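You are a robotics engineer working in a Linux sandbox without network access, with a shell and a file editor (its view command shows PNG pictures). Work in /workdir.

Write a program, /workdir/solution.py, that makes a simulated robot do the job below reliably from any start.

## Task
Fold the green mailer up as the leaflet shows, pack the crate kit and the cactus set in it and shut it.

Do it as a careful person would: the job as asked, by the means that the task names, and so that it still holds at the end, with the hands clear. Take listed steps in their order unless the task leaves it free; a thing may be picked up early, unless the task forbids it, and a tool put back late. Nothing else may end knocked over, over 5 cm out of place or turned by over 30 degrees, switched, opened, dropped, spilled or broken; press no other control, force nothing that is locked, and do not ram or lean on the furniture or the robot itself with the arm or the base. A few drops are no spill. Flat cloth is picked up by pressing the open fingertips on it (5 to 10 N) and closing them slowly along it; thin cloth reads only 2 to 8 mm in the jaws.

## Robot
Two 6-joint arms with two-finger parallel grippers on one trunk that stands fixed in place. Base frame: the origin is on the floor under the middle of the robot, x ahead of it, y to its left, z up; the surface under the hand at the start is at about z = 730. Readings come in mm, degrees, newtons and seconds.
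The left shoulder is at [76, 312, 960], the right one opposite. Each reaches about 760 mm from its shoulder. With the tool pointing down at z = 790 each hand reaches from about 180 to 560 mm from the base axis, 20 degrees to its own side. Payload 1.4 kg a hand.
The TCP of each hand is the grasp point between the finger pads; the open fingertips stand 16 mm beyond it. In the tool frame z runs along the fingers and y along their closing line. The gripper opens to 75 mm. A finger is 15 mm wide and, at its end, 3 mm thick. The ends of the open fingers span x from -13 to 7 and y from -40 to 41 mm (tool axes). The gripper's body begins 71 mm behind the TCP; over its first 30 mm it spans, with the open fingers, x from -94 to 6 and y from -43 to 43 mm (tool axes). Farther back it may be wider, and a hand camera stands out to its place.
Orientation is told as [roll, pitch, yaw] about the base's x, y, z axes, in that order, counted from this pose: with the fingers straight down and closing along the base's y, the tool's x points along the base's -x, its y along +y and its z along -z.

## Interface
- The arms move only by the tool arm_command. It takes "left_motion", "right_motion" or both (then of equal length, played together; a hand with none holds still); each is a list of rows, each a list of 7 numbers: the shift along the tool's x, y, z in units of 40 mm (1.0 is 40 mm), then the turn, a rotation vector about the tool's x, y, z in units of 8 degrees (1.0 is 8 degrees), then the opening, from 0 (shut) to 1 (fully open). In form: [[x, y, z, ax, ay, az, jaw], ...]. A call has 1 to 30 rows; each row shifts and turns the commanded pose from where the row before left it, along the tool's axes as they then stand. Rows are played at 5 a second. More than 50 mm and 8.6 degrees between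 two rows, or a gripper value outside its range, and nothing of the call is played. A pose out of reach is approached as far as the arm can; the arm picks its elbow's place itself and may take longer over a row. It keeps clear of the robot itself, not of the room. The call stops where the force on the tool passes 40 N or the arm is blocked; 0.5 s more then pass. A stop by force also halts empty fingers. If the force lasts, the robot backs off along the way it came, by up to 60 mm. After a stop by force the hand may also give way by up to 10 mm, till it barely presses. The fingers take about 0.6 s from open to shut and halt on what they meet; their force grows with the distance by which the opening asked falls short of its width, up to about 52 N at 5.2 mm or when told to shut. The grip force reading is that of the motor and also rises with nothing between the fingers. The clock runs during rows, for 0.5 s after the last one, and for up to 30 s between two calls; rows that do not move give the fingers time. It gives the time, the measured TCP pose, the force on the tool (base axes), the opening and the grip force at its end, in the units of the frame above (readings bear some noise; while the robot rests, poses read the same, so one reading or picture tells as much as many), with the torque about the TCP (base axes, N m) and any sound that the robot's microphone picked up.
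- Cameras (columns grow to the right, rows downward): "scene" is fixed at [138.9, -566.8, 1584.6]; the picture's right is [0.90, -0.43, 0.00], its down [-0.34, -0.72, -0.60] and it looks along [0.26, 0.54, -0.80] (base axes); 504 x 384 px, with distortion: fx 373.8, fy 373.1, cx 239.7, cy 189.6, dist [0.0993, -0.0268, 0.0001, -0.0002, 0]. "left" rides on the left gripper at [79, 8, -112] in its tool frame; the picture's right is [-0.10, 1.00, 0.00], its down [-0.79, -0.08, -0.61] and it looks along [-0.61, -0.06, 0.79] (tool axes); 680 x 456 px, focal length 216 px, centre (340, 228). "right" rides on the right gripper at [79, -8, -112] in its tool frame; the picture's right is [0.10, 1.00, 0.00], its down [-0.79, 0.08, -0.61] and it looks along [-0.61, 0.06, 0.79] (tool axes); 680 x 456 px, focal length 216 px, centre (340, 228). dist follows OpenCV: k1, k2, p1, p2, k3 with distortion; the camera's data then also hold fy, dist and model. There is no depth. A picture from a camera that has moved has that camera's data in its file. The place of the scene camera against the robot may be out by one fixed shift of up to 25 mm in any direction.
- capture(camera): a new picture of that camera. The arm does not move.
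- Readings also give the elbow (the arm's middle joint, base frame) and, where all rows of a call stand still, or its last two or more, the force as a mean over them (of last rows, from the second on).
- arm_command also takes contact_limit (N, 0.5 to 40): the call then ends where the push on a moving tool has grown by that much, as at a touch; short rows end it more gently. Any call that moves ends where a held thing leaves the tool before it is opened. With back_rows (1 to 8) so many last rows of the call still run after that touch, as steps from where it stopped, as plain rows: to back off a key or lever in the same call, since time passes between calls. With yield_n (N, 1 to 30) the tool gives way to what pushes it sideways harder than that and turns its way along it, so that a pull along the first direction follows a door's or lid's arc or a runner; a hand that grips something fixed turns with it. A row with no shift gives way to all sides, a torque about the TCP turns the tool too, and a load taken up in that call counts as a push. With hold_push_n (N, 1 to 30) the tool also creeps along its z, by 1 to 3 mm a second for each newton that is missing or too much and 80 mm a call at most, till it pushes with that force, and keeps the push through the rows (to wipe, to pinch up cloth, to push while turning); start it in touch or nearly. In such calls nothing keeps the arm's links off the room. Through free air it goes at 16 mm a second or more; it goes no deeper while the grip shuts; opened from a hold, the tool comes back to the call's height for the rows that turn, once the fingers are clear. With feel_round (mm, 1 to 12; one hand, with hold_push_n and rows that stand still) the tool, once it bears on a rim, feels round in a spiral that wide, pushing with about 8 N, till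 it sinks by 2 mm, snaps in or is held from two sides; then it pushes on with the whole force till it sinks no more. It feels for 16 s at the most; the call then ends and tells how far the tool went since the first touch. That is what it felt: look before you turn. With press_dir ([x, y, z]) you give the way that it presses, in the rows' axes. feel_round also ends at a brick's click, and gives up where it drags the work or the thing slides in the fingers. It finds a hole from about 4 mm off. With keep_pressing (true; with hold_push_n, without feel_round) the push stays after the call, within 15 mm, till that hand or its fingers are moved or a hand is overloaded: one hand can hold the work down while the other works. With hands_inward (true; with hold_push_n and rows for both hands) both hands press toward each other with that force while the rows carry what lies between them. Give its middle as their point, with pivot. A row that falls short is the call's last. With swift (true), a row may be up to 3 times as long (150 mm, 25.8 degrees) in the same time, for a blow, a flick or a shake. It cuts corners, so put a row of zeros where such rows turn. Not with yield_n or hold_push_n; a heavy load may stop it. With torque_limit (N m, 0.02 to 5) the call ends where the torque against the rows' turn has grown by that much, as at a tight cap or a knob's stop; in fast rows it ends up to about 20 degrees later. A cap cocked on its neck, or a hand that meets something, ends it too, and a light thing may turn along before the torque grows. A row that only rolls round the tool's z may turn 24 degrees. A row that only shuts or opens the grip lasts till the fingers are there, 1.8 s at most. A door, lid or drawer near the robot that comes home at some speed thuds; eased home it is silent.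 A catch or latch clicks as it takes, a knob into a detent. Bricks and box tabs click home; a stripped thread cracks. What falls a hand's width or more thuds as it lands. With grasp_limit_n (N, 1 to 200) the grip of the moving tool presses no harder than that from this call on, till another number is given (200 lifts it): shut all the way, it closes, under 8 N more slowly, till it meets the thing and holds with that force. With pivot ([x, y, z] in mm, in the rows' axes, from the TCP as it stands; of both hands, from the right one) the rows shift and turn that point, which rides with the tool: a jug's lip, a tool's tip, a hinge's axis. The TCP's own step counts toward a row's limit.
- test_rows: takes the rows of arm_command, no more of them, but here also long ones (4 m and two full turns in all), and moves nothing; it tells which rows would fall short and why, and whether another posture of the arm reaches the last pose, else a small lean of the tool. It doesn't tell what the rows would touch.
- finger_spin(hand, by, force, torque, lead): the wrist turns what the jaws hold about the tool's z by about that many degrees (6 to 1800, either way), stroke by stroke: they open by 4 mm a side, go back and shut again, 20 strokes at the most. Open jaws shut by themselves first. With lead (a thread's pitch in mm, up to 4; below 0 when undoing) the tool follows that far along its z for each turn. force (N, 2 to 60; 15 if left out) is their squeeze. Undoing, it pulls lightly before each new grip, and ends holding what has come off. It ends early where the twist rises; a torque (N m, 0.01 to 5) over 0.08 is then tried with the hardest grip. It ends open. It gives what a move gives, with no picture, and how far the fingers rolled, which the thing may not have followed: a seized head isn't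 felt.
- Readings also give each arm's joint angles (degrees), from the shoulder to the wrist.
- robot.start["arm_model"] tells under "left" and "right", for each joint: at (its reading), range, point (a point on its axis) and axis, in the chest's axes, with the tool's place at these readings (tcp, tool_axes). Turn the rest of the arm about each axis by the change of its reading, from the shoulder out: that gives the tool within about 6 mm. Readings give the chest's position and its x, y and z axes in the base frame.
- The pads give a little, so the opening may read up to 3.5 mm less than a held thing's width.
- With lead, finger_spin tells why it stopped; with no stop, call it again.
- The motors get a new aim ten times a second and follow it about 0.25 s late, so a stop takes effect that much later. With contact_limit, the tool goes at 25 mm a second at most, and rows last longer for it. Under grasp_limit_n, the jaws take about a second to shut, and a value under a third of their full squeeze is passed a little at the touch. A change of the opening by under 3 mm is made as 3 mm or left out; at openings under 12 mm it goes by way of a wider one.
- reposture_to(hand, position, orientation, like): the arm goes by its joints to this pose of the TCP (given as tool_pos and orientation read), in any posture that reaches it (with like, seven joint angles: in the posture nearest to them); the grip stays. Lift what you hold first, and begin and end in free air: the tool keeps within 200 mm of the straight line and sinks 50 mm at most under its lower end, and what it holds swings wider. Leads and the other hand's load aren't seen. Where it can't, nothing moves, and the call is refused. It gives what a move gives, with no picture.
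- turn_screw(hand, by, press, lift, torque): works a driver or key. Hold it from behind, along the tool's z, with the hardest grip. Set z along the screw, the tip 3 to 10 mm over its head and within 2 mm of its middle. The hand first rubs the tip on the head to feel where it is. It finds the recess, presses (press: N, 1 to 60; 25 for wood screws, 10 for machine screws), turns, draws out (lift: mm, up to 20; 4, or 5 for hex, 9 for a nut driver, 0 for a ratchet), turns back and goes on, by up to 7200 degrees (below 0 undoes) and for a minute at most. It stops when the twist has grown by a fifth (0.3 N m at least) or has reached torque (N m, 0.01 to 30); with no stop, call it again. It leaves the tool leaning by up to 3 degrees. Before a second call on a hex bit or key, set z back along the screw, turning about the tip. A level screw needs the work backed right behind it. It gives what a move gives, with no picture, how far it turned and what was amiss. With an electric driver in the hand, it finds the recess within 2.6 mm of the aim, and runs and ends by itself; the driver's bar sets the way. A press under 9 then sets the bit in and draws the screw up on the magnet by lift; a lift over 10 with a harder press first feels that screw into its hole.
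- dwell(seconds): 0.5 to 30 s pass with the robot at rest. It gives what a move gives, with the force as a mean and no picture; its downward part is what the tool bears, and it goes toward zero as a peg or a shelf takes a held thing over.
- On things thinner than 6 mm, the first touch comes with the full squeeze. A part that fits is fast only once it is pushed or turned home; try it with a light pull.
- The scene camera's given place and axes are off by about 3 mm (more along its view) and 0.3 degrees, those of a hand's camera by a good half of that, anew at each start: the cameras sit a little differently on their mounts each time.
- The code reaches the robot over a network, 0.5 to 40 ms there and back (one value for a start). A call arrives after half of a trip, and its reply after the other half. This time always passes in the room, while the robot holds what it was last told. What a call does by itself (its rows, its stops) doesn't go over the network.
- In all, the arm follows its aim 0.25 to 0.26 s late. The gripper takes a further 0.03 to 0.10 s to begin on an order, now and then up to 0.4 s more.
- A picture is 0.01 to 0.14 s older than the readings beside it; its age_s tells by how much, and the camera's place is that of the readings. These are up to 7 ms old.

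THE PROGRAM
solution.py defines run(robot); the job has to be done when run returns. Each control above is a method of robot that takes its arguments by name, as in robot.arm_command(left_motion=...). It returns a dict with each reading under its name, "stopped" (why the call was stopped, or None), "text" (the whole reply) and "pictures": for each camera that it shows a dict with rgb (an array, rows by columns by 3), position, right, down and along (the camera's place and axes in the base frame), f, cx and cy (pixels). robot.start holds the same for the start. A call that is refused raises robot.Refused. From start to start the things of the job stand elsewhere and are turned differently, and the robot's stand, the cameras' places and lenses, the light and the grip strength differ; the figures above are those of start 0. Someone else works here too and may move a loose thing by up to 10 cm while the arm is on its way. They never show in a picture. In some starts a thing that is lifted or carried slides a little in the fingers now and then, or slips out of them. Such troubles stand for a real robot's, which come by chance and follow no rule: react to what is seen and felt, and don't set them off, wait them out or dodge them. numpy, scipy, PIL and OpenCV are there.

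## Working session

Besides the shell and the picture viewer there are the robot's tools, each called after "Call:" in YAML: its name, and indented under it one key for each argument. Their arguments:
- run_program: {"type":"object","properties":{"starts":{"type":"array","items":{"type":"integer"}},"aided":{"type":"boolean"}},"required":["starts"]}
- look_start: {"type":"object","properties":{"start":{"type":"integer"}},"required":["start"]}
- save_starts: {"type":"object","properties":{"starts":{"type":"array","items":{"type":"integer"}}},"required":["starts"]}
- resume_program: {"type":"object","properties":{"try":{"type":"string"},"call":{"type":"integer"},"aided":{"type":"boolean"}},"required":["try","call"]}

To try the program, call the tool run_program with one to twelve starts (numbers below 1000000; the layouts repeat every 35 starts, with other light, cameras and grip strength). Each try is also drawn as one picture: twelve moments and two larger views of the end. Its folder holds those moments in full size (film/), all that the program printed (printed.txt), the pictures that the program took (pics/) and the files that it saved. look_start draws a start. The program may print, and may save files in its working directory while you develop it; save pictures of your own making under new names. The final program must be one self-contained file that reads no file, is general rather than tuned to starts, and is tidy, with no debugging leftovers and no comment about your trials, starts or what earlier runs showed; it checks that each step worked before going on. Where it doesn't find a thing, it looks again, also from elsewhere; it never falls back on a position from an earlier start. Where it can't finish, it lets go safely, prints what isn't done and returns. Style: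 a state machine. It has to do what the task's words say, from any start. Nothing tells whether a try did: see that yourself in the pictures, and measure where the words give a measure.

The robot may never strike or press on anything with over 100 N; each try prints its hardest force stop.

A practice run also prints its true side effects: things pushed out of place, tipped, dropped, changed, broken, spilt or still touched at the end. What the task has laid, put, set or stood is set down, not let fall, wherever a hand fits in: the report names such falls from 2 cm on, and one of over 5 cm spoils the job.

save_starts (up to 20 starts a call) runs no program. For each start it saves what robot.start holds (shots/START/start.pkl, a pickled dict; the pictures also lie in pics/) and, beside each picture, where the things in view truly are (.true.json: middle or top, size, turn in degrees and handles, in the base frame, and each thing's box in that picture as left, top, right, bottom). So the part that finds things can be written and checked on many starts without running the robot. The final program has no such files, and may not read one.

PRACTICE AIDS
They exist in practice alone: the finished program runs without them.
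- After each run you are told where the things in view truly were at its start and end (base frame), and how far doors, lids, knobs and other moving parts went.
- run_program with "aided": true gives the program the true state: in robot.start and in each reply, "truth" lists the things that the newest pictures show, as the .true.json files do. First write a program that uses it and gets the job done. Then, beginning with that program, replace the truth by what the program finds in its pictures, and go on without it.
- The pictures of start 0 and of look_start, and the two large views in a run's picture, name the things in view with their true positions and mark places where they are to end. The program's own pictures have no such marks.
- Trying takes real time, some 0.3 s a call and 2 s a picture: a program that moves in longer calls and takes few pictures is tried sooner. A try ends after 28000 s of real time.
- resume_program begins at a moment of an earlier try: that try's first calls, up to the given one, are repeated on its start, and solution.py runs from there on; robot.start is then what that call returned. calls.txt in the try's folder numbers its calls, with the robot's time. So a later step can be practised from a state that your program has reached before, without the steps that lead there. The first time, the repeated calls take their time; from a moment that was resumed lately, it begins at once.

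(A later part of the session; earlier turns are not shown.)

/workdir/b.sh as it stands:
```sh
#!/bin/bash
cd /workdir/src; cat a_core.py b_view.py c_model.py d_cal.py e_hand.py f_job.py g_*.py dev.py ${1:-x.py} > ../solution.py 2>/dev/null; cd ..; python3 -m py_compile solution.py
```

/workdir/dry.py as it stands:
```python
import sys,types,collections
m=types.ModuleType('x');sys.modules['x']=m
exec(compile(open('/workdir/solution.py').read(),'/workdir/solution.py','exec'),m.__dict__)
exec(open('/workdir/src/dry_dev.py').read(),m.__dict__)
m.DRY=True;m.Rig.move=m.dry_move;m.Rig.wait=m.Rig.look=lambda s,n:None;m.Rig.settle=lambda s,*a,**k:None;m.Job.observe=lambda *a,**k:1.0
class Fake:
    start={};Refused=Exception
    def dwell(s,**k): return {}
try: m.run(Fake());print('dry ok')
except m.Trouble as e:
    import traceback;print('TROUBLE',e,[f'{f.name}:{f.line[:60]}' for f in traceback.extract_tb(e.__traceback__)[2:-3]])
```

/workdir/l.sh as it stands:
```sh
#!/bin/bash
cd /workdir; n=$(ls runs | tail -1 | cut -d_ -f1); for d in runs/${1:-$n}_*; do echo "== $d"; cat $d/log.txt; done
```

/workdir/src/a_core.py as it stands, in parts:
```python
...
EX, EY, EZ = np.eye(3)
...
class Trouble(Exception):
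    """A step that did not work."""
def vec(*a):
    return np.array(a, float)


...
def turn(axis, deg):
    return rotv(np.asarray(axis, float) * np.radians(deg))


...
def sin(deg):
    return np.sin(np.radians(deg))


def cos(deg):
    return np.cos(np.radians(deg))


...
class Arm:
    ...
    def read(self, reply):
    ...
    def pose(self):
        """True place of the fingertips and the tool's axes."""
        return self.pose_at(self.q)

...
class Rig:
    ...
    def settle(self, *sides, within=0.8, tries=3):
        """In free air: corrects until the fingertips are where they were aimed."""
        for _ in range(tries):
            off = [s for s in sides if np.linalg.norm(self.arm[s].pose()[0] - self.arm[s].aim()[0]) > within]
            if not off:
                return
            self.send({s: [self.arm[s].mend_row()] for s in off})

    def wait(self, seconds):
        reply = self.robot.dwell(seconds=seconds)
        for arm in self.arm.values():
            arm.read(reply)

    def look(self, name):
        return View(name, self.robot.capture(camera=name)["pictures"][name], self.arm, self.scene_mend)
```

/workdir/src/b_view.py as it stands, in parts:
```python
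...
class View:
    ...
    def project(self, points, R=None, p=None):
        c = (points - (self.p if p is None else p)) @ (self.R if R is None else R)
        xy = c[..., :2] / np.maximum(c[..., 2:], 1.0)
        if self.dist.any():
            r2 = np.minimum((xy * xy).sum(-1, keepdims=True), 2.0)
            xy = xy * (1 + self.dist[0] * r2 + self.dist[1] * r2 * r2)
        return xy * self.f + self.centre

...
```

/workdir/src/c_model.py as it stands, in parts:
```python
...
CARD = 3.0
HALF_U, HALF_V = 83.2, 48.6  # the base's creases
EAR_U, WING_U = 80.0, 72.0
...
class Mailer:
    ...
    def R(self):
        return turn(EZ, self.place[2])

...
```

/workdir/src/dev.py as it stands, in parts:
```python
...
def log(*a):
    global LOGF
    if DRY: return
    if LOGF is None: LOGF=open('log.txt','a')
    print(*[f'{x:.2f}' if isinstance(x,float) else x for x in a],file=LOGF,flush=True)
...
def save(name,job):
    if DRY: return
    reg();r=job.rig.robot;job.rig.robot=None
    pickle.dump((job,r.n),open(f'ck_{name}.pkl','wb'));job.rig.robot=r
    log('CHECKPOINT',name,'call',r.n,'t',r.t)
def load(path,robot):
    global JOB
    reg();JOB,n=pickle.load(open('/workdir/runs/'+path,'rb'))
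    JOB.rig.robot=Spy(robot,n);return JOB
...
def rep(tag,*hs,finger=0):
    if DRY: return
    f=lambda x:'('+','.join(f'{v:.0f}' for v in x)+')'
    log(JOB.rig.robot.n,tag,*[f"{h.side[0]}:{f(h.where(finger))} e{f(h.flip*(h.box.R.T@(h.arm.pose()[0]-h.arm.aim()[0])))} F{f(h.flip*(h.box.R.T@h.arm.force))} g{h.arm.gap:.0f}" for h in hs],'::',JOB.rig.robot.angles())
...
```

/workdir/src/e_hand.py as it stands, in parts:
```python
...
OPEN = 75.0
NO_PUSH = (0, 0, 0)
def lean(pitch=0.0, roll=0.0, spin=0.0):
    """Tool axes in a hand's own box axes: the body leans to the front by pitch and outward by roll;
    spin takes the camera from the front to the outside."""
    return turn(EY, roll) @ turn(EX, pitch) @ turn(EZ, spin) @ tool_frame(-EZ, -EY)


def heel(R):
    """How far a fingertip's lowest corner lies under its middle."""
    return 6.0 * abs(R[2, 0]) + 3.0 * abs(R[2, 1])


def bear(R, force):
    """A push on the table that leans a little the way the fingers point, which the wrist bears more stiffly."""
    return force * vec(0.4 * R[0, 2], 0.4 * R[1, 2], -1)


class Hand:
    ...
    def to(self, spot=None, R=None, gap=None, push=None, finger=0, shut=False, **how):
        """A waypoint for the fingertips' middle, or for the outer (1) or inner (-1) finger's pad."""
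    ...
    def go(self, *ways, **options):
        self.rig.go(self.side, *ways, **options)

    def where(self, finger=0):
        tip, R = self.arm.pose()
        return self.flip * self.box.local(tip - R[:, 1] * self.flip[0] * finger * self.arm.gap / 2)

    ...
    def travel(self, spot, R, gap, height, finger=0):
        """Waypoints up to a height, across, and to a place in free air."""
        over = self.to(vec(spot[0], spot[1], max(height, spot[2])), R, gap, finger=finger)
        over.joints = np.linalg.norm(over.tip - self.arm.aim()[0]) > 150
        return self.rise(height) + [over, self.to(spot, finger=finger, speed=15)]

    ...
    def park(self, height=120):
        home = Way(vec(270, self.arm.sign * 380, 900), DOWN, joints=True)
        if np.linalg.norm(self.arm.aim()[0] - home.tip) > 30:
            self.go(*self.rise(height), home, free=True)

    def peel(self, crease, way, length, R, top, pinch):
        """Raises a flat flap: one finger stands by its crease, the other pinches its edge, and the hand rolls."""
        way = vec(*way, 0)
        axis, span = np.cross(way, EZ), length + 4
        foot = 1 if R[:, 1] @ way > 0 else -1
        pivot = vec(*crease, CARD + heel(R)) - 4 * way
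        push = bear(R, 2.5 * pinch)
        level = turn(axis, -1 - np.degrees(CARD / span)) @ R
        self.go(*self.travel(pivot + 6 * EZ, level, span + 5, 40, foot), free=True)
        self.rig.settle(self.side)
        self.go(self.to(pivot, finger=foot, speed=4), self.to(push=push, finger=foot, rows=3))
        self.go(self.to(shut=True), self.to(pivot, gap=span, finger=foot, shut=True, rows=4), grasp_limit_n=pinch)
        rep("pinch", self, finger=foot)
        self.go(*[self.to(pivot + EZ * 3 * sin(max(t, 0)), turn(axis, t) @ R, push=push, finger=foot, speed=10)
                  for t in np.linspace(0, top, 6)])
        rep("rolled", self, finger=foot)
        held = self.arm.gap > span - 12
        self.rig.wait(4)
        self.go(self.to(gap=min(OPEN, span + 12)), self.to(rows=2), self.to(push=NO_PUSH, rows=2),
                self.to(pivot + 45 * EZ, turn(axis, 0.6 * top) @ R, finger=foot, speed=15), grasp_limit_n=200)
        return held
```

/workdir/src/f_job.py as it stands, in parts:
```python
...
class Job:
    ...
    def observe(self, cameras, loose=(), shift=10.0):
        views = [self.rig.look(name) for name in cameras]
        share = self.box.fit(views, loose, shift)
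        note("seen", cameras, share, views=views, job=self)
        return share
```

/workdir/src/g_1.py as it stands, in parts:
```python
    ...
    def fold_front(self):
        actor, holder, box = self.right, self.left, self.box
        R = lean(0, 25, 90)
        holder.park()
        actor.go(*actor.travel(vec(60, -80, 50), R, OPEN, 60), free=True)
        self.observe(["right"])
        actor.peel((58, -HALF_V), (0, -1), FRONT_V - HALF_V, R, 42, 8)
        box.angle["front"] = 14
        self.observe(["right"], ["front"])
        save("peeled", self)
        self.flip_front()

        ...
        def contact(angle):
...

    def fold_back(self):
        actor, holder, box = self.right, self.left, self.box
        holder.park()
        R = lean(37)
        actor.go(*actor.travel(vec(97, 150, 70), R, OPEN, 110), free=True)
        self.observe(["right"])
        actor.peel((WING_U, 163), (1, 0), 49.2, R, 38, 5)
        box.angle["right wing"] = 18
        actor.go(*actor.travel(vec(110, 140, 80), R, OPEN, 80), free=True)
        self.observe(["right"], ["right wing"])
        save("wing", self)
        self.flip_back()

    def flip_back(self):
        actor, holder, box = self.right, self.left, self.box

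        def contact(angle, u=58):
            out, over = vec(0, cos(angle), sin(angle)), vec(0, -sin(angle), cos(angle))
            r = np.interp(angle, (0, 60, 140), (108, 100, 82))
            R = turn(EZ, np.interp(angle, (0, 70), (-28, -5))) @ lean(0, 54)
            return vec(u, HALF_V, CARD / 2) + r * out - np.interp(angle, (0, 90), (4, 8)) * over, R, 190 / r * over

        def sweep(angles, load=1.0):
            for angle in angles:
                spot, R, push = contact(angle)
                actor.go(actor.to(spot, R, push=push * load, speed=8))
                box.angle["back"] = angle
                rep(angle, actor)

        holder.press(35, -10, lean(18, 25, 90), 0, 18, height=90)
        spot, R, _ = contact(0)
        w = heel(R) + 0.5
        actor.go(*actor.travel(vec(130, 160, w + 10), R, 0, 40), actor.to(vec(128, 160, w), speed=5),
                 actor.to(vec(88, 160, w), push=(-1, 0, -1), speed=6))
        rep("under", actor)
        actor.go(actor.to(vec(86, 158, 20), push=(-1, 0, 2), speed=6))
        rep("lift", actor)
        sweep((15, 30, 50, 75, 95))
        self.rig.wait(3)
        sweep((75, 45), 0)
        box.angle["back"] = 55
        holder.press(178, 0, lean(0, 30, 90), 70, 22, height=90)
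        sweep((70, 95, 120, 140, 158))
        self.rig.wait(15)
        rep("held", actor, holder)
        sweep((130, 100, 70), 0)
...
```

```bash
cd /workdir; python3 - <<'E'
p='src/e_hand.py';s=open(p).read()
s=s.replace("top, pinch):","top, press):").replace("grasp_limit_n=pinch","grasp_limit_n=0.3 * press")
s=s.replace("push = bear(R, 2.5 * pinch)","push = bear(R, press) - 0.2 * press * way").replace("length + 4\n","length + 6\n").replace("heel(R)) - 4 * way","heel(R)) - 6 * way")
s=s.replace("self.to(push=push, finger=foot, rows=3))","self.to(push=bear(R, press), finger=foot, rows=3))\n        rep('foot', self, finger=foot)")
s=s.replace("self.to(pivot, gap=span, finger=foot, shut=True, rows=4)","self.to(pivot, gap=span, push=push, finger=foot, shut=True, rows=4)")
s=s.replace('''rep("pinch", self''','''rep("pinch %.1f" % self.rig.reply[self.side + "_grasp_force"], self''')
s=s.replace("held = self.arm.gap > span - 12","held = self.arm.gap > span - 14").replace("span + 12)","span + 8)")
open(p,'w').write(s)
p='src/g_1.py';s=open(p).read()
s=s.replace("R, 42, 8)","R, 42, 20)").replace("        actor.peel((WING_U, 163), (1, 0), 49.2, R, 38, 5)\n","        if not actor.peel((WING_U, 163), (1, 0), 49.2, R, 38, 14):\n            raise Trouble('the wing did not come up')\n")
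s=s.replace("                rep(angle, actor)\n","                if load: rep(angle, actor)\n")
open(p,'w').write(s)
E
./b.sh; python3 dry.py | grep -v "right wing/R"
```

```text
dry ok
```

Call:
resume_program:
  try: "030_start0"
  call: 77
  aided: true

```text
start 0: the program ran to its end; ended at 197 s after 12 calls; force stops 0; side effects: none; picture: runs/032_start0/film.png
truly, at the start (base frame, mm): green mailer middle [398.0, 28.0, 731.0], turned -102.0 degrees; crate kit middle [585.0, 206.0, 738.0], turned -118.0 degrees; green mailer inside top [402.0, 27.0, 733.0], turned -102.0 degrees; cactus set middle [526.0, -179.0, 738.0], turned -158.0 degrees; stair tread middle [271.0, -570.0, 772.0], turned -180.0 degrees; stair tread middle [368.0, -570.0, 772.0], turned -180.0 degrees; newel post middle [470.0, -542.0, 769.0], turned 180.0 degrees; glazed roof panel middle [118.0, -560.0, 738.0], turned 180.0 degrees; stair tread middle [271.0, -662.0, 772.0], turned -180.0 degrees; stair tread middle [368.0, -662.0, 772.0], turned -180.0 degrees; pole sleeve middle [520.0, -542.0, 763.0], turned 180.0 degrees; green mailer left inner wall middle [434.0, 200.0, 731.0], turned to -0.0 degrees (shut 90.0, open 0.0); tiled stair base middle [520.0, -675.0, 839.0], turned 180.0 degrees; green mailer right inner wall middle [363.0, -145.0, 731.0], turned to -0.0 degrees (shut 90.0, open 0.0); green mailer left wall top middle [428.0, 169.0, 731.0], turned to -0.0 degrees (shut 90.0, open 0.0); green mailer right wall top middle [369.0, -114.0, 731.0], turned to -0.0 degrees (shut 90.0, open 0.0)
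truly, at the end (base frame, mm): green mailer middle [386.0, 2.0, 732.0], turned -95.0 degrees; crate kit middle [585.0, 206.0, 738.0], turned -118.0 degrees; green mailer inside top [389.0, 1.0, 733.0], turned -95.0 degrees; cactus set middle [595.0, -177.0, 738.0], turned -159.0 degrees; green mailer right lid wing middle [530.0, -104.0, 734.0], turned to 6.4 degrees (shut 90.0, open 0.0); green mailer right back ear middle [453.0, -105.0, 732.0], turned to 0.3 degrees (shut 90.0, open 0.0); green mailer lid middle [538.0, -11.0, 732.0], turned to 0.0 degrees (shut 90.0, open 0.0); green mailer tuck flap middle [610.0, -18.0, 732.0], turned to 0.3 degrees (shut 90.0, open 0.0); green mailer back wall middle [463.0, -5.0, 732.0], turned to -0.0 degrees (shut 90.0, open 0.0); green mailer right outer wall middle [376.0, -110.0, 732.0], turned to 0.1 degrees (shut 90.0, open 0.0); green mailer right wall top middle [373.0, -142.0, 732.0], turned to -0.1 degrees (shut 90.0, open 0.0); green mailer right inner wall middle [370.0, -174.0, 732.0], turned to 0.1 degrees (shut 90.0, open 0.0); green mailer left lid wing middle [546.0, 81.0, 732.0], turned to 0.3 degrees (shut 90.0, open 0.0); green mailer right front ear middle [323.0, -94.0, 759.0], turned to -8.1 degrees (shut 90.0, open 0.0); green mailer left back ear middle [470.0, 96.0, 732.0], turned to 0.3 degrees (shut 90.0, open 0.0); green mailer front wall middle [335.0, 6.0, 760.0], turned to 85.3 degrees (shut 90.0, open 0.0)
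truly, parts that move: green mailer left inner wall turns from 90 (shut) to 0 (open) degrees: -0 at the start, -0 to -0 on the way, 0 at the end; green mailer right inner wall turns from 90 (shut) to 0 (open) degrees: -0 at the start, -0 to 0.1 on the way, 0.1 at the end; green mailer left wall top turns from 90 (shut) to 0 (open) degrees: -0 at the start, -0 to 0.1 on the way, 0.1 at the end; green mailer right wall top turns from 90 (shut) to 0 (open) degrees: -0 at the start, -0.1 to -0 on the way, -0.1 at the end; green mailer right front ear turns from 90 (shut) to 0 (open) degrees: -8.1 at the start, -8.1 to -8.1 on the way, -8.1 at the end; green mailer front wall turns from 90 (shut) to 0 (open) degrees: 85.5 at the start, 85.3 to 85.5 on the way, 85.3 at the end; green mailer left front ear turns from 90 (shut) to 0 (open) degrees: -8.1 at the start, -8.1 to -8.1 on the way, -8.1 at the end; green mailer left outer wall turns from 90 (shut) to 0 (open) degrees: 0 at the start, 0 to 0 on the way, 0 at the end
```

```bash
cd /workdir; ./l.sh
```

```text
== runs/032_start0
80 seen ['right'] 0.58 [383.    7.6 -92.8] Lfe=0/-8 Rfe=0/-8 :: F=86 Rfe=-8 |387,0,-95
85 foot r:(70,164,2) e(3,1,-3) F(-2,-4,13) g60 :: F=86 Rfe=-8 |387,0,-95
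86 pinch 3.2 r:(70,162,2) e(2,-1,-4) F(2,-2,11) g52 :: F=85 Rfe=-8 |388,-1,-95
87 rolled r:(70,166,3) e(-18,3,-23) F(4,-2,7) g0 :: F=85 Rfe=-8 Rw=6 |387,-1,-95
EXC Trouble('the wing did not come up') ["run:j.fold_back();save('back',j)", "fold_back:raise Trouble('the wing did not come up')"]
```

```bash
cd /workdir; python3 - <<'E'
p='src/e_hand.py';s=open(p).read()
a=s.index("    def peel(")
s=s[:a]+'''    def peel(self, crease, way, length, R, top, press):
        """Raises a flat flap: one finger stands by its crease, the other pinches its edge, and the hand rolls."""
        way, inset = vec(*way, 0), 9.0
        axis, span = np.cross(way, EZ), length + inset
        foot = 1 if R[:, 1] @ way > 0 else -1
        pivot = vec(*crease, CARD + heel(R)) - inset * way
        level = turn(axis, -1 - np.degrees(CARD / span)) @ R
        push = bear(R, press) - 0.3 * press * way
        self.go(*self.travel(pivot + 6 * EZ, level, span + 6, 40, foot), free=True)
        self.rig.settle(self.side)
        self.go(self.to(pivot, finger=foot, speed=4), self.to(push=bear(R, press), finger=0.6 * foot, rows=3))
        self.go(self.to(pivot, gap=span, finger=foot, shut=True), self.to(push=push, finger=0.6 * foot, rows=6),
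                grasp_limit_n=0.38 * press)
        rep("pinch %.1f" % self.rig.reply[self.side + "_grasp_force"], self, finger=foot)
        ways = []
        for angle in np.linspace(0, top, 7):
            chord = vec(inset + length * cos(angle), length * sin(angle))
            rolled = turn(axis, np.degrees(np.arctan2(*chord[::-1]))) @ level
            ways.append(self.to(pivot + EZ * 2 * sin(angle), rolled, np.hypot(*chord), push, foot, shut=True, speed=10))
        self.go(*ways)
        rep("rolled", self, finger=foot)
        held = self.arm.gap > span - 16
        if held:
            self.rig.wait(4)
        self.go(self.to(push=bear(R, press), finger=foot, gap=min(OPEN, span + 8)), self.to(rows=3), self.to(push=NO_PUSH, rows=3),
                self.to(pivot + 45 * EZ, turn(axis, 0.5 * top) @ R, finger=foot, speed=15), grasp_limit_n=200)
        return held
'''
open(p,'w').write(s)
p='src/g_1.py';s=open(p).read()
s=s.replace("49.2, R, 38, 14)","49.2, R, 46, 14)").replace("R, 42, 20)","R, 48, 19)")
open(p,'w').write(s)
E
./b.sh; python3 dry.py | grep -v "right wing/R"
```

```text
dry ok
```

Call:
resume_program:
  try: "030_start0"
  call: 77
  aided: true

```text
start 0: the program ran to its end; ended at 188 s after 11 calls; force stops 0; side effects: none; picture: runs/033_start0/film.png
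truly, at the start (base frame, mm): green mailer middle [398.0, 28.0, 731.0], turned -102.0 degrees; crate kit middle [585.0, 206.0, 738.0], turned -118.0 degrees; green mailer inside top [402.0, 27.0, 733.0], turned -102.0 degrees; cactus set middle [526.0, -179.0, 738.0], turned -158.0 degrees; stair tread middle [271.0, -570.0, 772.0], turned -180.0 degrees; stair tread middle [368.0, -570.0, 772.0], turned -180.0 degrees; newel post middle [470.0, -542.0, 769.0], turned 180.0 degrees; glazed roof panel middle [118.0, -560.0, 738.0], turned 180.0 degrees; stair tread middle [271.0, -662.0, 772.0], turned -180.0 degrees; stair tread middle [368.0, -662.0, 772.0], turned -180.0 degrees; pole sleeve middle [520.0, -542.0, 763.0], turned 180.0 degrees; green mailer left inner wall middle [434.0, 200.0, 731.0], turned to -0.0 degrees (shut 90.0, open 0.0); tiled stair base middle [520.0, -675.0, 839.0], turned 180.0 degrees; green mailer right inner wall middle [363.0, -145.0, 731.0], turned to -0.0 degrees (shut 90.0, open 0.0); green mailer left wall top middle [428.0, 169.0, 731.0], turned to -0.0 degrees (shut 90.0, open 0.0); green mailer right wall top middle [369.0, -114.0, 731.0], turned to -0.0 degrees (shut 90.0, open 0.0)
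truly, at the end (base frame, mm): green mailer middle [391.0, 4.0, 732.0], turned -94.0 degrees; crate kit middle [585.0, 206.0, 738.0], turned -118.0 degrees; green mailer inside top [395.0, 3.0, 733.0], turned -94.0 degrees; cactus set middle [595.0, -179.0, 738.0], turned -160.0 degrees; green mailer right lid wing middle [537.0, -101.0, 733.0], turned to 3.0 degrees (shut 90.0, open 0.0); green mailer right back ear middle [459.0, -103.0, 732.0], turned to 0.2 degrees (shut 90.0, open 0.0); green mailer lid middle [544.0, -8.0, 732.0], turned to 0.0 degrees (shut 90.0, open 0.0); green mailer back wall middle [469.0, -2.0, 732.0], turned to -0.1 degrees (shut 90.0, open 0.0); green mailer tuck flap middle [616.0, -13.0, 732.0], turned to 0.2 degrees (shut 90.0, open 0.0); green mailer right outer wall middle [383.0, -108.0, 732.0], turned to 0.0 degrees (shut 90.0, open 0.0); green mailer right wall top middle [380.0, -141.0, 732.0], turned to -0.1 degrees (shut 90.0, open 0.0); green mailer right inner wall middle [378.0, -172.0, 732.0], turned to 0.1 degrees (shut 90.0, open 0.0); green mailer left lid wing middle [551.0, 85.0, 732.0], turned to 0.3 degrees (shut 90.0, open 0.0); green mailer right front ear middle [330.0, -93.0, 759.0], turned to -8.1 degrees (shut 90.0, open 0.0); green mailer left back ear middle [475.0, 99.0, 732.0], turned to 0.3 degrees (shut 90.0, open 0.0); green mailer front wall middle [341.0, 8.0, 760.0], turned to 85.4 degrees (shut 90.0, open 0.0)
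truly, parts that move: green mailer left inner wall turns from 90 (shut) to 0 (open) degrees: -0 at the start, -0 to -0 on the way, 0 at the end; green mailer right inner wall turns from 90 (shut) to 0 (open) degrees: -0 at the start, -0 to 0.1 on the way, 0.1 at the end; green mailer left wall top turns from 90 (shut) to 0 (open) degrees: -0 at the start, -0 to 0.1 on the way, 0.1 at the end; green mailer right wall top turns from 90 (shut) to 0 (open) degrees: -0 at the start, -0.1 to -0 on the way, -0.1 at the end; green mailer right front ear turns from 90 (shut) to 0 (open) degrees: -8.1 at the start, -8.1 to -8.1 on the way, -8.1 at the end; green mailer front wall turns from 90 (shut) to 0 (open) degrees: 85.5 at the start, 85.4 to 85.5 on the way, 85.4 at the end; green mailer left front ear turns from 90 (shut) to 0 (open) degrees: -8.1 at the start, -8.1 to -8.1 on the way, -8.1 at the end; green mailer left outer wall turns from 90 (shut) to 0 (open) degrees: 0 at the start, 0 to 0 on the way, 0 at the end
```

```bash
cd /workdir; ./l.sh
```

```text
== runs/033_start0
80 seen ['right'] 0.64 [383.6   7.6 -92.9] Lfe=0/-8 Rfe=0/-8 :: F=86 Rfe=-8 |387,0,-95
86 pinch 6.9 r:(66,160,2) e(1,-2,-3) F(5,-6,13) g54 :: F=85 Rfe=-8 |388,-2,-95
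87 rolled r:(50,169,3) e(-35,6,-21) F(3,-1,8) g0 :: F=85 Rfe=-8 Rw=3 |391,4,-94
EXC Trouble('the wing did not come up') ["run:j.fold_back();save('back',j)", "fold_back:raise Trouble('the wing did not come up')"]
```

```bash
cd /workdir; cat > src/x.py <<'E'
@guard
def run(robot):
    j=load('030_start0/ck_front.pkl',robot);self=j.right;spy=j.rig.robot;j.left.park();ims=[]
    R=lean(37)
    self.go(*self.travel(vec(97,150,70),R,OPEN,110),free=True);j.observe(['right'])
    def pic():
        v=j.rig.look('right');p,Rr=self.arm.pose();c=v.project(p)
        im=cv2.getRectSubPix(v.rgb[...,::-1].copy(),(150,60),(float(c[0]),float(c[1])))[::-1,::-1]
        ims.append(cv2.resize((255*(im/255.)**.5).astype(np.uint8),None,fx=4,fy=4,interpolation=cv2.INTER_CUBIC))
    crease,length,top,press=(WING_U,168),49.2,30,14
    way, inset = vec(1,0,0), 9.0
    axis, span = np.cross(way, EZ), length + inset
    foot = -1
    pivot = vec(*crease, CARD + heel(R)) - inset * way
    level = turn(axis, -1 - np.degrees(CARD / span)) @ R
    push = bear(R, press) - 0.2 * press * way
    self.go(*self.travel(pivot + 6 * EZ, level, span + 6, 40, foot), free=True);self.rig.settle(self.side)
    self.go(self.to(pivot, finger=foot, speed=4), self.to(push=bear(R, press), finger=0.6 * foot, rows=3));pic()
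    self.go(self.to(pivot, gap=span, finger=foot, shut=True), self.to(push=push, finger=0.6 * foot, rows=6),grasp_limit_n=0.33 * press);pic()
    for angle in (0,5,10,15,20,25):
        chord = vec(inset + length * cos(angle), length * sin(angle))
        rolled = turn(axis, np.degrees(np.arctan2(*chord[::-1]))) @ level
        self.go(self.to(pivot + EZ * 2 * sin(angle), rolled, np.hypot(*chord), push, foot, shut=True, speed=10,rows=2));pic()
        log(angle,self.where(-1),self.where(1),self.arm.gap,j.rig.reply['right_grasp_force'],spy.fresh['green mailer right lid wing']['now'],self.arm.q-self.arm.q_aim)
    cv2.imwrite('/workdir/tmp/a.png',np.vstack([np.hstack(ims[k:k+2]) for k in range(0,8,2)]))
E
./b.sh
```

```text
(no output)
```

Call:
resume_program:
  try: "030_start0"
  call: 77
  aided: true

```text
start 0: the program ran to its end; ended at 187 s after 23 calls; force stops 0; side effects: mailer lid is still touched; mailer right dust is still touched; picture: runs/034_start0/film.png
truly, at the start (base frame, mm): green mailer middle [398.0, 28.0, 731.0], turned -102.0 degrees; crate kit middle [585.0, 206.0, 738.0], turned -118.0 degrees; green mailer inside top [402.0, 27.0, 733.0], turned -102.0 degrees; cactus set middle [526.0, -179.0, 738.0], turned -158.0 degrees; stair tread middle [271.0, -570.0, 772.0], turned -180.0 degrees; stair tread middle [368.0, -570.0, 772.0], turned -180.0 degrees; newel post middle [470.0, -542.0, 769.0], turned 180.0 degrees; glazed roof panel middle [118.0, -560.0, 738.0], turned 180.0 degrees; stair tread middle [271.0, -662.0, 772.0], turned -180.0 degrees; stair tread middle [368.0, -662.0, 772.0], turned -180.0 degrees; pole sleeve middle [520.0, -542.0, 763.0], turned 180.0 degrees; green mailer left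 inner wall middle [434.0, 200.0, 731.0], turned to -0.0 degrees (shut 90.0, open 0.0); tiled stair base middle [520.0, -675.0, 839.0], turned 180.0 degrees; green mailer right inner wall middle [363.0, -145.0, 731.0], turned to -0.0 degrees (shut 90.0, open 0.0); green mailer left wall top middle [428.0, 169.0, 731.0], turned to -0.0 degrees (shut 90.0, open 0.0); green mailer right wall top middle [369.0, -114.0, 731.0], turned to -0.0 degrees (shut 90.0, open 0.0)
truly, at the end (base frame, mm): green mailer middle [388.0, -2.0, 732.0], turned -95.0 degrees; crate kit middle [585.0, 206.0, 738.0], turned -118.0 degrees; green mailer inside top [392.0, -2.0, 733.0], turned -95.0 degrees; cactus set middle [525.0, -182.0, 738.0], turned -160.0 degrees; green mailer right lid wing middle [533.0, -107.0, 739.0], turned to 20.6 degrees (shut 90.0, open 0.0); green mailer right back ear middle [455.0, -109.0, 732.0], turned to 0.2 degrees (shut 90.0, open 0.0); green mailer lid middle [541.0, -15.0, 731.0], turned to 0.0 degrees (shut 90.0, open 0.0); green mailer tuck flap middle [613.0, -22.0, 732.0], turned to 0.3 degrees (shut 90.0, open 0.0); green mailer back wall middle [465.0, -9.0, 732.0], turned to -0.0 degrees (shut 90.0, open 0.0); green mailer right outer wall middle [378.0, -114.0, 732.0], turned to 0.1 degrees (shut 90.0, open 0.0); green mailer right wall top middle [375.0, -146.0, 732.0], turned to -0.1 degrees (shut 90.0, open 0.0); green mailer right inner wall middle [372.0, -177.0, 732.0], turned to 0.1 degrees (shut 90.0, open 0.0); green mailer left lid wing middle [549.0, 77.0, 732.0], turned to 0.3 degrees (shut 90.0, open 0.0); green mailer left back ear middle [473.0, 92.0, 732.0], turned to 0.3 degrees (shut 90.0, open 0.0); green mailer right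 front ear middle [326.0, -97.0, 759.0], turned to -8.1 degrees (shut 90.0, open 0.0); green mailer front wall middle [337.0, 3.0, 760.0], turned to 85.4 degrees (shut 90.0, open 0.0)
truly, parts that move: green mailer left inner wall turns from 90 (shut) to 0 (open) degrees: -0 at the start, -0 to -0 on the way, 0 at the end; green mailer right inner wall turns from 90 (shut) to 0 (open) degrees: -0 at the start, -0 to 0.1 on the way, 0.1 at the end; green mailer left wall top turns from 90 (shut) to 0 (open) degrees: -0 at the start, -0 to 0.1 on the way, 0.1 at the end; green mailer right wall top turns from 90 (shut) to 0 (open) degrees: -0 at the start, -0.1 to -0 on the way, -0.1 at the end; green mailer right front ear turns from 90 (shut) to 0 (open) degrees: -8.1 at the start, -8.1 to -8.1 on the way, -8.1 at the end; green mailer front wall turns from 90 (shut) to 0 (open) degrees: 85.5 at the start, 85.4 to 85.5 on the way, 85.4 at the end; green mailer left front ear turns from 90 (shut) to 0 (open) degrees: -8.1 at the start, -8.1 to -8.1 on the way, -8.1 at the end; green mailer left outer wall turns from 90 (shut) to 0 (open) degrees: 0 at the start, 0 to 0 on the way, 0 at the end
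```

```bash
cd /workdir; ./l.sh
```

```text
== runs/034_start0
80 seen ['right'] 0.56 [382.7   7.4 -92.8] Lfe=0/-8 Rfe=0/-8 :: F=86 Rfe=-8 |387,0,-95
0 [ 72.3 167.4   1.4] [122.1 167.1  -0.8] 49.90 3.20 0.10 [-0.1  0.7 -0.7  1.2  0.9 -0.4]
5 [ 71.8 167.4   1.6] [121.7 167.2   2.5] 49.90 2.30 4.00 [-0.3  0.6 -0.3  0.5  0.3 -0.3]
10 [ 72.9 167.9   2.2] [119.5 167.6   6.6] 46.80 5.50 8.70 [-0.2  0.8 -0.7  0.8  0.4 -0.1]
15 [ 72.1 168.1   2.6] [118.4 167.9   9.8] 46.80 4.60 12.20 [-0.4  0.6  0.1 -0.4 -0.2 -0. ]
20 [ 71.7 168.1   2.4] [117.3 167.9  12.7] 46.80 4.20 16.20 [-0.5  0.5  0.4 -0.7 -0.5  0.1]
25 [ 70.9 167.9   2.4] [115.4 167.8  16. ] 46.50 3.40 20.60 [-0.4  0.7  0.2 -0.6 -0.4  0.1]
```

View /workdir/tmp/a.png

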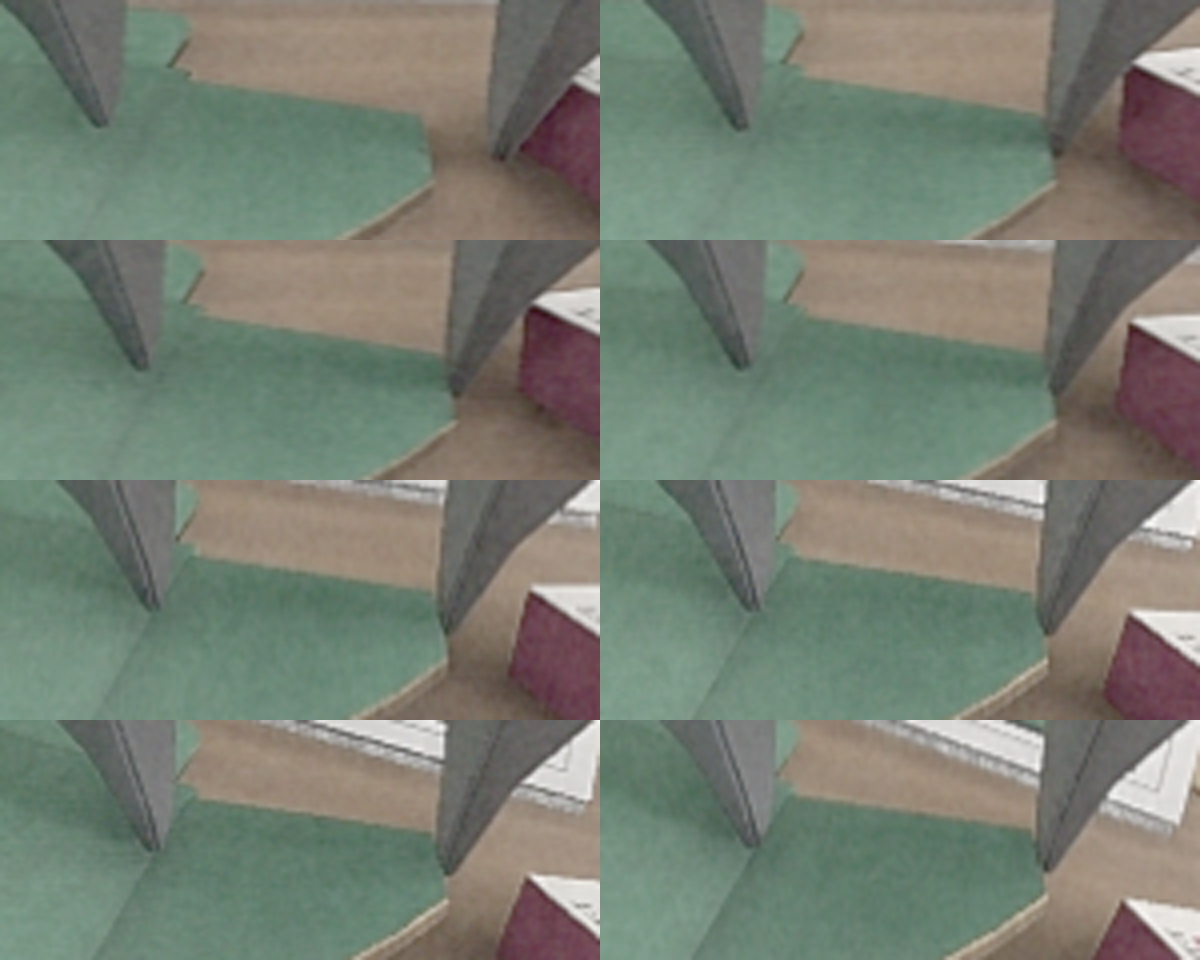

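```bash
cd /workdir
python3 - <<'E'
p='src/g_1.py';s=open(p).read()
a=s.index("    def fold_back(");b=s.index("    def flip_back(")
s=s[:a]+'''    def wall_grip(self, hand, u, tip=0.0, lift=0.0, **how):
        """A waypoint for fingers on both faces of the front wall, with the mailer tipped up about that crease."""
        slant = 90 - self.box.angle["front"] + tip
        return hand.to(vec(u, -HALF_V - 28 * sin(slant), CARD / 2 + 28 * cos(slant) + lift),
                       turn(EX, slant) @ lean(0, 20, 90), **how)

    def take_wall(self, hand, u):
        hand.go(*hand.travel(vec(u + 15, -HALF_V - 5, 72), lean(4, 20, 90), 40, 75), self.wall_grip(hand, u, speed=10), free=True)
        self.rig.settle(hand.side, within=1.5)
        hand.go(hand.to(gap=0, rows=4), grasp_limit_n=30)
        rep("took", hand)

    def fold_back(self):
        self.flip_back()

'''+s[b:]
a=s.index("        holder.press(35, -10");b=s.index("        sweep((15, 30")
s=s[:a]+'''        self.take_wall(holder, 30)
        holder.go(self.wall_grip(holder, 30, 22, 6, speed=8))
        spot, R, _ = contact(0)
        w = heel(R) + 3
        actor.go(*actor.travel(vec(132, 135, 24), R, 0, 60), free=True)
        self.rig.look("right"), self.rig.look("scene")
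        rep("tipped", holder, actor)
        actor.go(actor.to(vec(105, 135, w + 4), speed=8), actor.to(vec(70, 140, w), speed=8))
        rep("under", actor)
        holder.go(self.wall_grip(holder, 30, speed=8), holder.to(gap=OPEN, rows=3), grasp_limit_n=200)
        holder.go(holder.to(vec(30, 15, 20), lean(8, 20, 90), finger=1, speed=12), holder.to(vec(30, 15, CARD + 2), lean(-2, 20, 90), finger=1, speed=8),
                  holder.to(push=(0, 0, -16), finger=1, rows=3))
        rep("pressed", holder, actor)
'''+s[b:]
s=s.replace("sweep((15, 30, 50, 75, 95))","sweep((20, 35, 50, 65, 85))")
open(p,'w').write(s)
E
cat > src/x.py <<'E'
@guard
def run(robot):
    j=load('030_start0/ck_front.pkl',robot)
    j.fold_back();save('back',j)
E
./b.sh; python3 dry.py | grep -v "right wing/R"
```

```text
  tight ['arms -5', 'hands -3'] ['flip_back:self.take_wall(holder, 30)', 'take_wall:hand.go(*hand.travel(vec(u + 15, -HALF_V']
  tight ['arms -5', 'hands 4'] ['flip_back:self.take_wall(holder, 30)', 'take_wall:hand.go(hand.to(gap=0, rows=4), grasp_li']
  tight ['arms -7', 'hands 1'] ['fold_back:self.flip_back()', 'flip_back:holder.go(self.wall_grip(holder, 30, 22,']
  tight ['arms 24', 'hands 7'] ['fold_back:self.flip_back()', 'flip_back:actor.go(*actor.travel(vec(132, 135, 24)']
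  tight ['front/L12 -6'] ['fold_back:self.flip_back()', 'flip_back:holder.go(holder.to(vec(30, 15, 20), lea']
  tight ['front/L12 -6'] ['flip_back:sweep((20, 35, 50, 65, 85))', 'sweep:actor.go(actor.to(spot, R, push=push * l']
  tight ['front/L12 -6'] ['flip_back:sweep((20, 35, 50, 65, 85))', 'sweep:actor.go(actor.to(spot, R, push=push * l']
  tight ['front/L12 -6'] ['flip_back:sweep((20, 35, 50, 65, 85))', 'sweep:actor.go(actor.to(spot, R, push=push * l']
  tight ['front/L12 -6'] ['flip_back:sweep((20, 35, 50, 65, 85))', 'sweep:actor.go(actor.to(spot, R, push=push * l']
  tight ['front/L12 -6'] ['flip_back:sweep((75, 45), 0)', 'sweep:actor.go(actor.to(spot, R, push=push * l']
  tight ['front/L12 -6'] ['flip_back:holder.press(178, 0, lean(0, 30, 90), 70', 'press:self.go(*self.travel(vec(u, v, w + 12), ']
dry ok
```

```bash
cd /workdir; python3 - <<'E'
p='src/g_1.py';s=open(p).read()
s=s.replace('''        self.take_wall(holder, 30)
        holder.go(self.wall_grip(holder, 30, 22, 6, speed=8))
        spot, R, _ = contact(0)
        w = heel(R) + 3
        actor.go(*actor.travel(vec(132, 135, 24), R, 0, 60), free=True)
''','''        spot, R, _ = contact(0)
        w = heel(R) + 3
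        actor.go(*actor.travel(vec(140, 135, 60), R, 0, 90), free=True)
        self.take_wall(holder, 30)
        holder.go(self.wall_grip(holder, 30, 22, 6, speed=8))
        actor.go(actor.to(vec(132, 135, 24), speed=10))
''')
s=s.replace("vec(30, 15, 20), lean(8, 20, 90)","vec(30, 12, 20), lean(4, 20, 90)").replace("vec(30, 15, CARD + 2), lean(-2, 20, 90)","vec(30, 12, CARD + 2), lean(-1, 20, 90)")
open(p,'w').write(s)
E
./b.sh; python3 dry.py | grep -v "right wing/R\|front/L12"
```

```text
  tight ['front/L18 -6'] ['fold_back:self.flip_back()', 'flip_back:holder.go(holder.to(vec(30, 12, 20), lea']
  tight ['front/L18 -6'] ['flip_back:sweep((20, 35, 50, 65, 85))', 'sweep:actor.go(actor.to(spot, R, push=push * l']
  tight ['front/L18 -6'] ['flip_back:sweep((20, 35, 50, 65, 85))', 'sweep:actor.go(actor.to(spot, R, push=push * l']
  tight ['front/L18 -6'] ['flip_back:sweep((20, 35, 50, 65, 85))', 'sweep:actor.go(actor.to(spot, R, push=push * l']
  tight ['front/L18 -6'] ['flip_back:sweep((20, 35, 50, 65, 85))', 'sweep:actor.go(actor.to(spot, R, push=push * l']
  tight ['front/L18 -6'] ['flip_back:sweep((75, 45), 0)', 'sweep:actor.go(actor.to(spot, R, push=push * l']
  tight ['front/L18 -6'] ['flip_back:holder.press(178, 0, lean(0, 30, 90), 70', 'press:self.go(*self.travel(vec(u, v, w + 12), ']
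dry ok
```

Call:
resume_program:
  try: "030_start0"
  call: 77
  aided: true

```text
start 0: the program ran to its end; ended at 241 s after 34 calls; force stops 0; side effects: none; picture: runs/035_start0/film.png
truly, at the start (base frame, mm): green mailer middle [398.0, 28.0, 731.0], turned -102.0 degrees; crate kit middle [585.0, 206.0, 738.0], turned -118.0 degrees; green mailer inside top [402.0, 27.0, 733.0], turned -102.0 degrees; cactus set middle [526.0, -179.0, 738.0], turned -158.0 degrees; stair tread middle [271.0, -570.0, 772.0], turned -180.0 degrees; stair tread middle [368.0, -570.0, 772.0], turned -180.0 degrees; newel post middle [470.0, -542.0, 769.0], turned 180.0 degrees; glazed roof panel middle [118.0, -560.0, 738.0], turned 180.0 degrees; stair tread middle [271.0, -662.0, 772.0], turned -180.0 degrees; stair tread middle [368.0, -662.0, 772.0], turned -180.0 degrees; pole sleeve middle [520.0, -542.0, 763.0], turned 180.0 degrees; green mailer left inner wall middle [434.0, 200.0, 731.0], turned to -0.0 degrees (shut 90.0, open 0.0); tiled stair base middle [520.0, -675.0, 839.0], turned 180.0 degrees; green mailer right inner wall middle [363.0, -145.0, 731.0], turned to -0.0 degrees (shut 90.0, open 0.0); green mailer left wall top middle [428.0, 169.0, 731.0], turned to -0.0 degrees (shut 90.0, open 0.0); green mailer right wall top middle [369.0, -114.0, 731.0], turned to -0.0 degrees (shut 90.0, open 0.0)
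truly, at the end (base frame, mm): green mailer middle [387.0, -1.0, 732.0], turned -95.0 degrees; crate kit middle [585.0, 206.0, 738.0], turned -118.0 degrees; green mailer inside top [391.0, -2.0, 733.0], turned -95.0 degrees; cactus set middle [526.0, -179.0, 738.0], turned -158.0 degrees; green mailer left inner wall middle [402.0, 174.0, 732.0], turned to 0.1 degrees (shut 90.0, open 0.0); green mailer left wall top middle [399.0, 143.0, 732.0], turned to -0.1 degrees (shut 90.0, open 0.0); green mailer right back ear middle [454.0, -108.0, 732.0], turned to 0.4 degrees (shut 90.0, open 0.0); green mailer left front ear middle [341.0, 104.0, 759.0], turned to -8.1 degrees (shut 90.0, open 0.0); green mailer left outer wall middle [396.0, 111.0, 732.0], turned to -0.0 degrees (shut 90.0, open 0.0); green mailer right inner wall middle [372.0, -177.0, 732.0], turned to 0.0 degrees (shut 90.0, open 0.0); green mailer right wall top middle [375.0, -146.0, 732.0], turned to -0.1 degrees (shut 90.0, open 0.0); green mailer right lid wing middle [532.0, -107.0, 732.0], turned to 0.3 degrees (shut 90.0, open 0.0); green mailer right outer wall middle [377.0, -113.0, 732.0], turned to 0.3 degrees (shut 90.0, open 0.0); green mailer left back ear middle [471.0, 93.0, 732.0], turned to 0.3 degrees (shut 90.0, open 0.0); green mailer back wall middle [464.0, -8.0, 732.0], turned to -0.0 degrees (shut 90.0, open 0.0); green mailer front wall middle [335.0, 3.0, 760.0], turned to 83.6 degrees (shut 90.0, open 0.0)
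truly, parts that move: green mailer left inner wall turns from 90 (shut) to 0 (open) degrees: -0 at the start, -0 to 0.1 on the way, 0.1 at the end; green mailer right inner wall turns from 90 (shut) to 0 (open) degrees: -0 at the start, -0 to 0.1 on the way, 0 at the end; green mailer left wall top turns from 90 (shut) to 0 (open) degrees: -0 at the start, -0.1 to 0.1 on the way, -0.1 at the end; green mailer right wall top turns from 90 (shut) to 0 (open) degrees: -0 at the start, -0.1 to -0 on the way, -0.1 at the end; green mailer right front ear turns from 90 (shut) to 0 (open) degrees: -8.1 at the start, -8.1 to -8.1 on the way, -8.1 at the end; green mailer front wall turns from 90 (shut) to 0 (open) degrees: 85.5 at the start, 64.9 to 85.7 on the way, 83.6 at the end; green mailer left front ear turns from 90 (shut) to 0 (open) degrees: -8.1 at the start, -8.1 to -8.1 on the way, -8.1 at the end; green mailer left outer wall turns from 90 (shut) to 0 (open) degrees: 0 at the start, -0.1 to 0.2 on the way, -0 at the end
```

```bash
cd /workdir; ./l.sh
```

```text
== runs/035_start0
81 took l:(28,-49,30) e(-1,1,-0) F(1,-0,1) g2 :: F=86 Lfe=-8 Rfe=-8 |388,0,-95
85 tipped l:(31,-63,30) e(1,-2,-2) F(-2,1,-0) g2 r:(133,137,24) e(-1,3,0) F(1,-1,2) g0 :: F=65 Lfe=-8 Rfe=-8 |384,3,-95
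86 under r:(68,141,7) e(-2,1,1) F(1,-1,2) g0 :: F=65 Lfe=-8 Rfe=-8 |384,3,-95
88 pressed l:(33,-30,3) e(3,-4,-2) F(-0,-1,18) g75 r:(68,141,7) e(-2,1,1) F(-0,-1,2) g0 :: F=84 Lfe=-8 |387,-1,-95
89 20 r:(53,150,40) e(-5,0,7) F(1,-2,0) g0 :: F=84 Lfe=-8 Rfe=-8 |387,-1,-95
90 35 r:(54,135,62) e(-4,-1,6) F(-1,-1,-2) g0 :: F=84 Lfe=-8 Rfe=-8 |387,-1,-95
91 50 r:(55,116,81) e(-3,-3,6) F(0,1,-0) g0 :: F=84 Lfe=-8 Rfe=-8 |387,-1,-95
92 65 r:(55,88,88) e(-3,-9,-1) F(0,1,-1) g0 :: F=84 Lfe=-8 Rfe=-8 |387,-1,-95
93 85 r:(58,53,91) e(-0,-11,-3) F(0,2,-1) g0 :: F=84 Lfe=-8 Rfe=-8 |387,-1,-95
98 70 r:(58,81,91) e(-2,-11,-1) F(1,1,-1) g0 :: Lfe=-8 Rfe=-8 |387,-1,-95
99 95 r:(57,35,92) e(-0,-13,-2) F(1,2,-1) g0 :: F=84 Lfe=-8 Rfe=-8 |387,-1,-95
100 120 r:(58,-2,74) e(0,-14,-7) F(1,2,-1) g0 :: F=84 Lfe=-8 Rfe=-8 |387,-1,-95
101 140 r:(61,-20,52) e(3,-11,-8) F(1,1,2) g0 :: F=84 Lfe=-8 Rfe=-8 |387,-1,-95
102 158 r:(61,-33,31) e(3,-9,-9) F(1,-1,-0) g0 :: F=84 Lfe=-8 Rfe=-8 |387,-1,-95
103 held r:(61,-34,30) e(3,-10,-9) F(0,-1,1) g0 l:(178,-4,2) e(-0,-5,-4) F(3,0,22) g69 :: F=84 Lfe=-8 Rfe=-8 |387,-1,-95
111 seen ['left', 'right', 'scene'] 0.41 [384.9   7.6 -92.9] B=85/-0 Lfe=0/-8 Rfe=0/-8 :: F=84 Lfe=-8 |387,-1,-95
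CHECKPOINT back call 111 t 240.40
```

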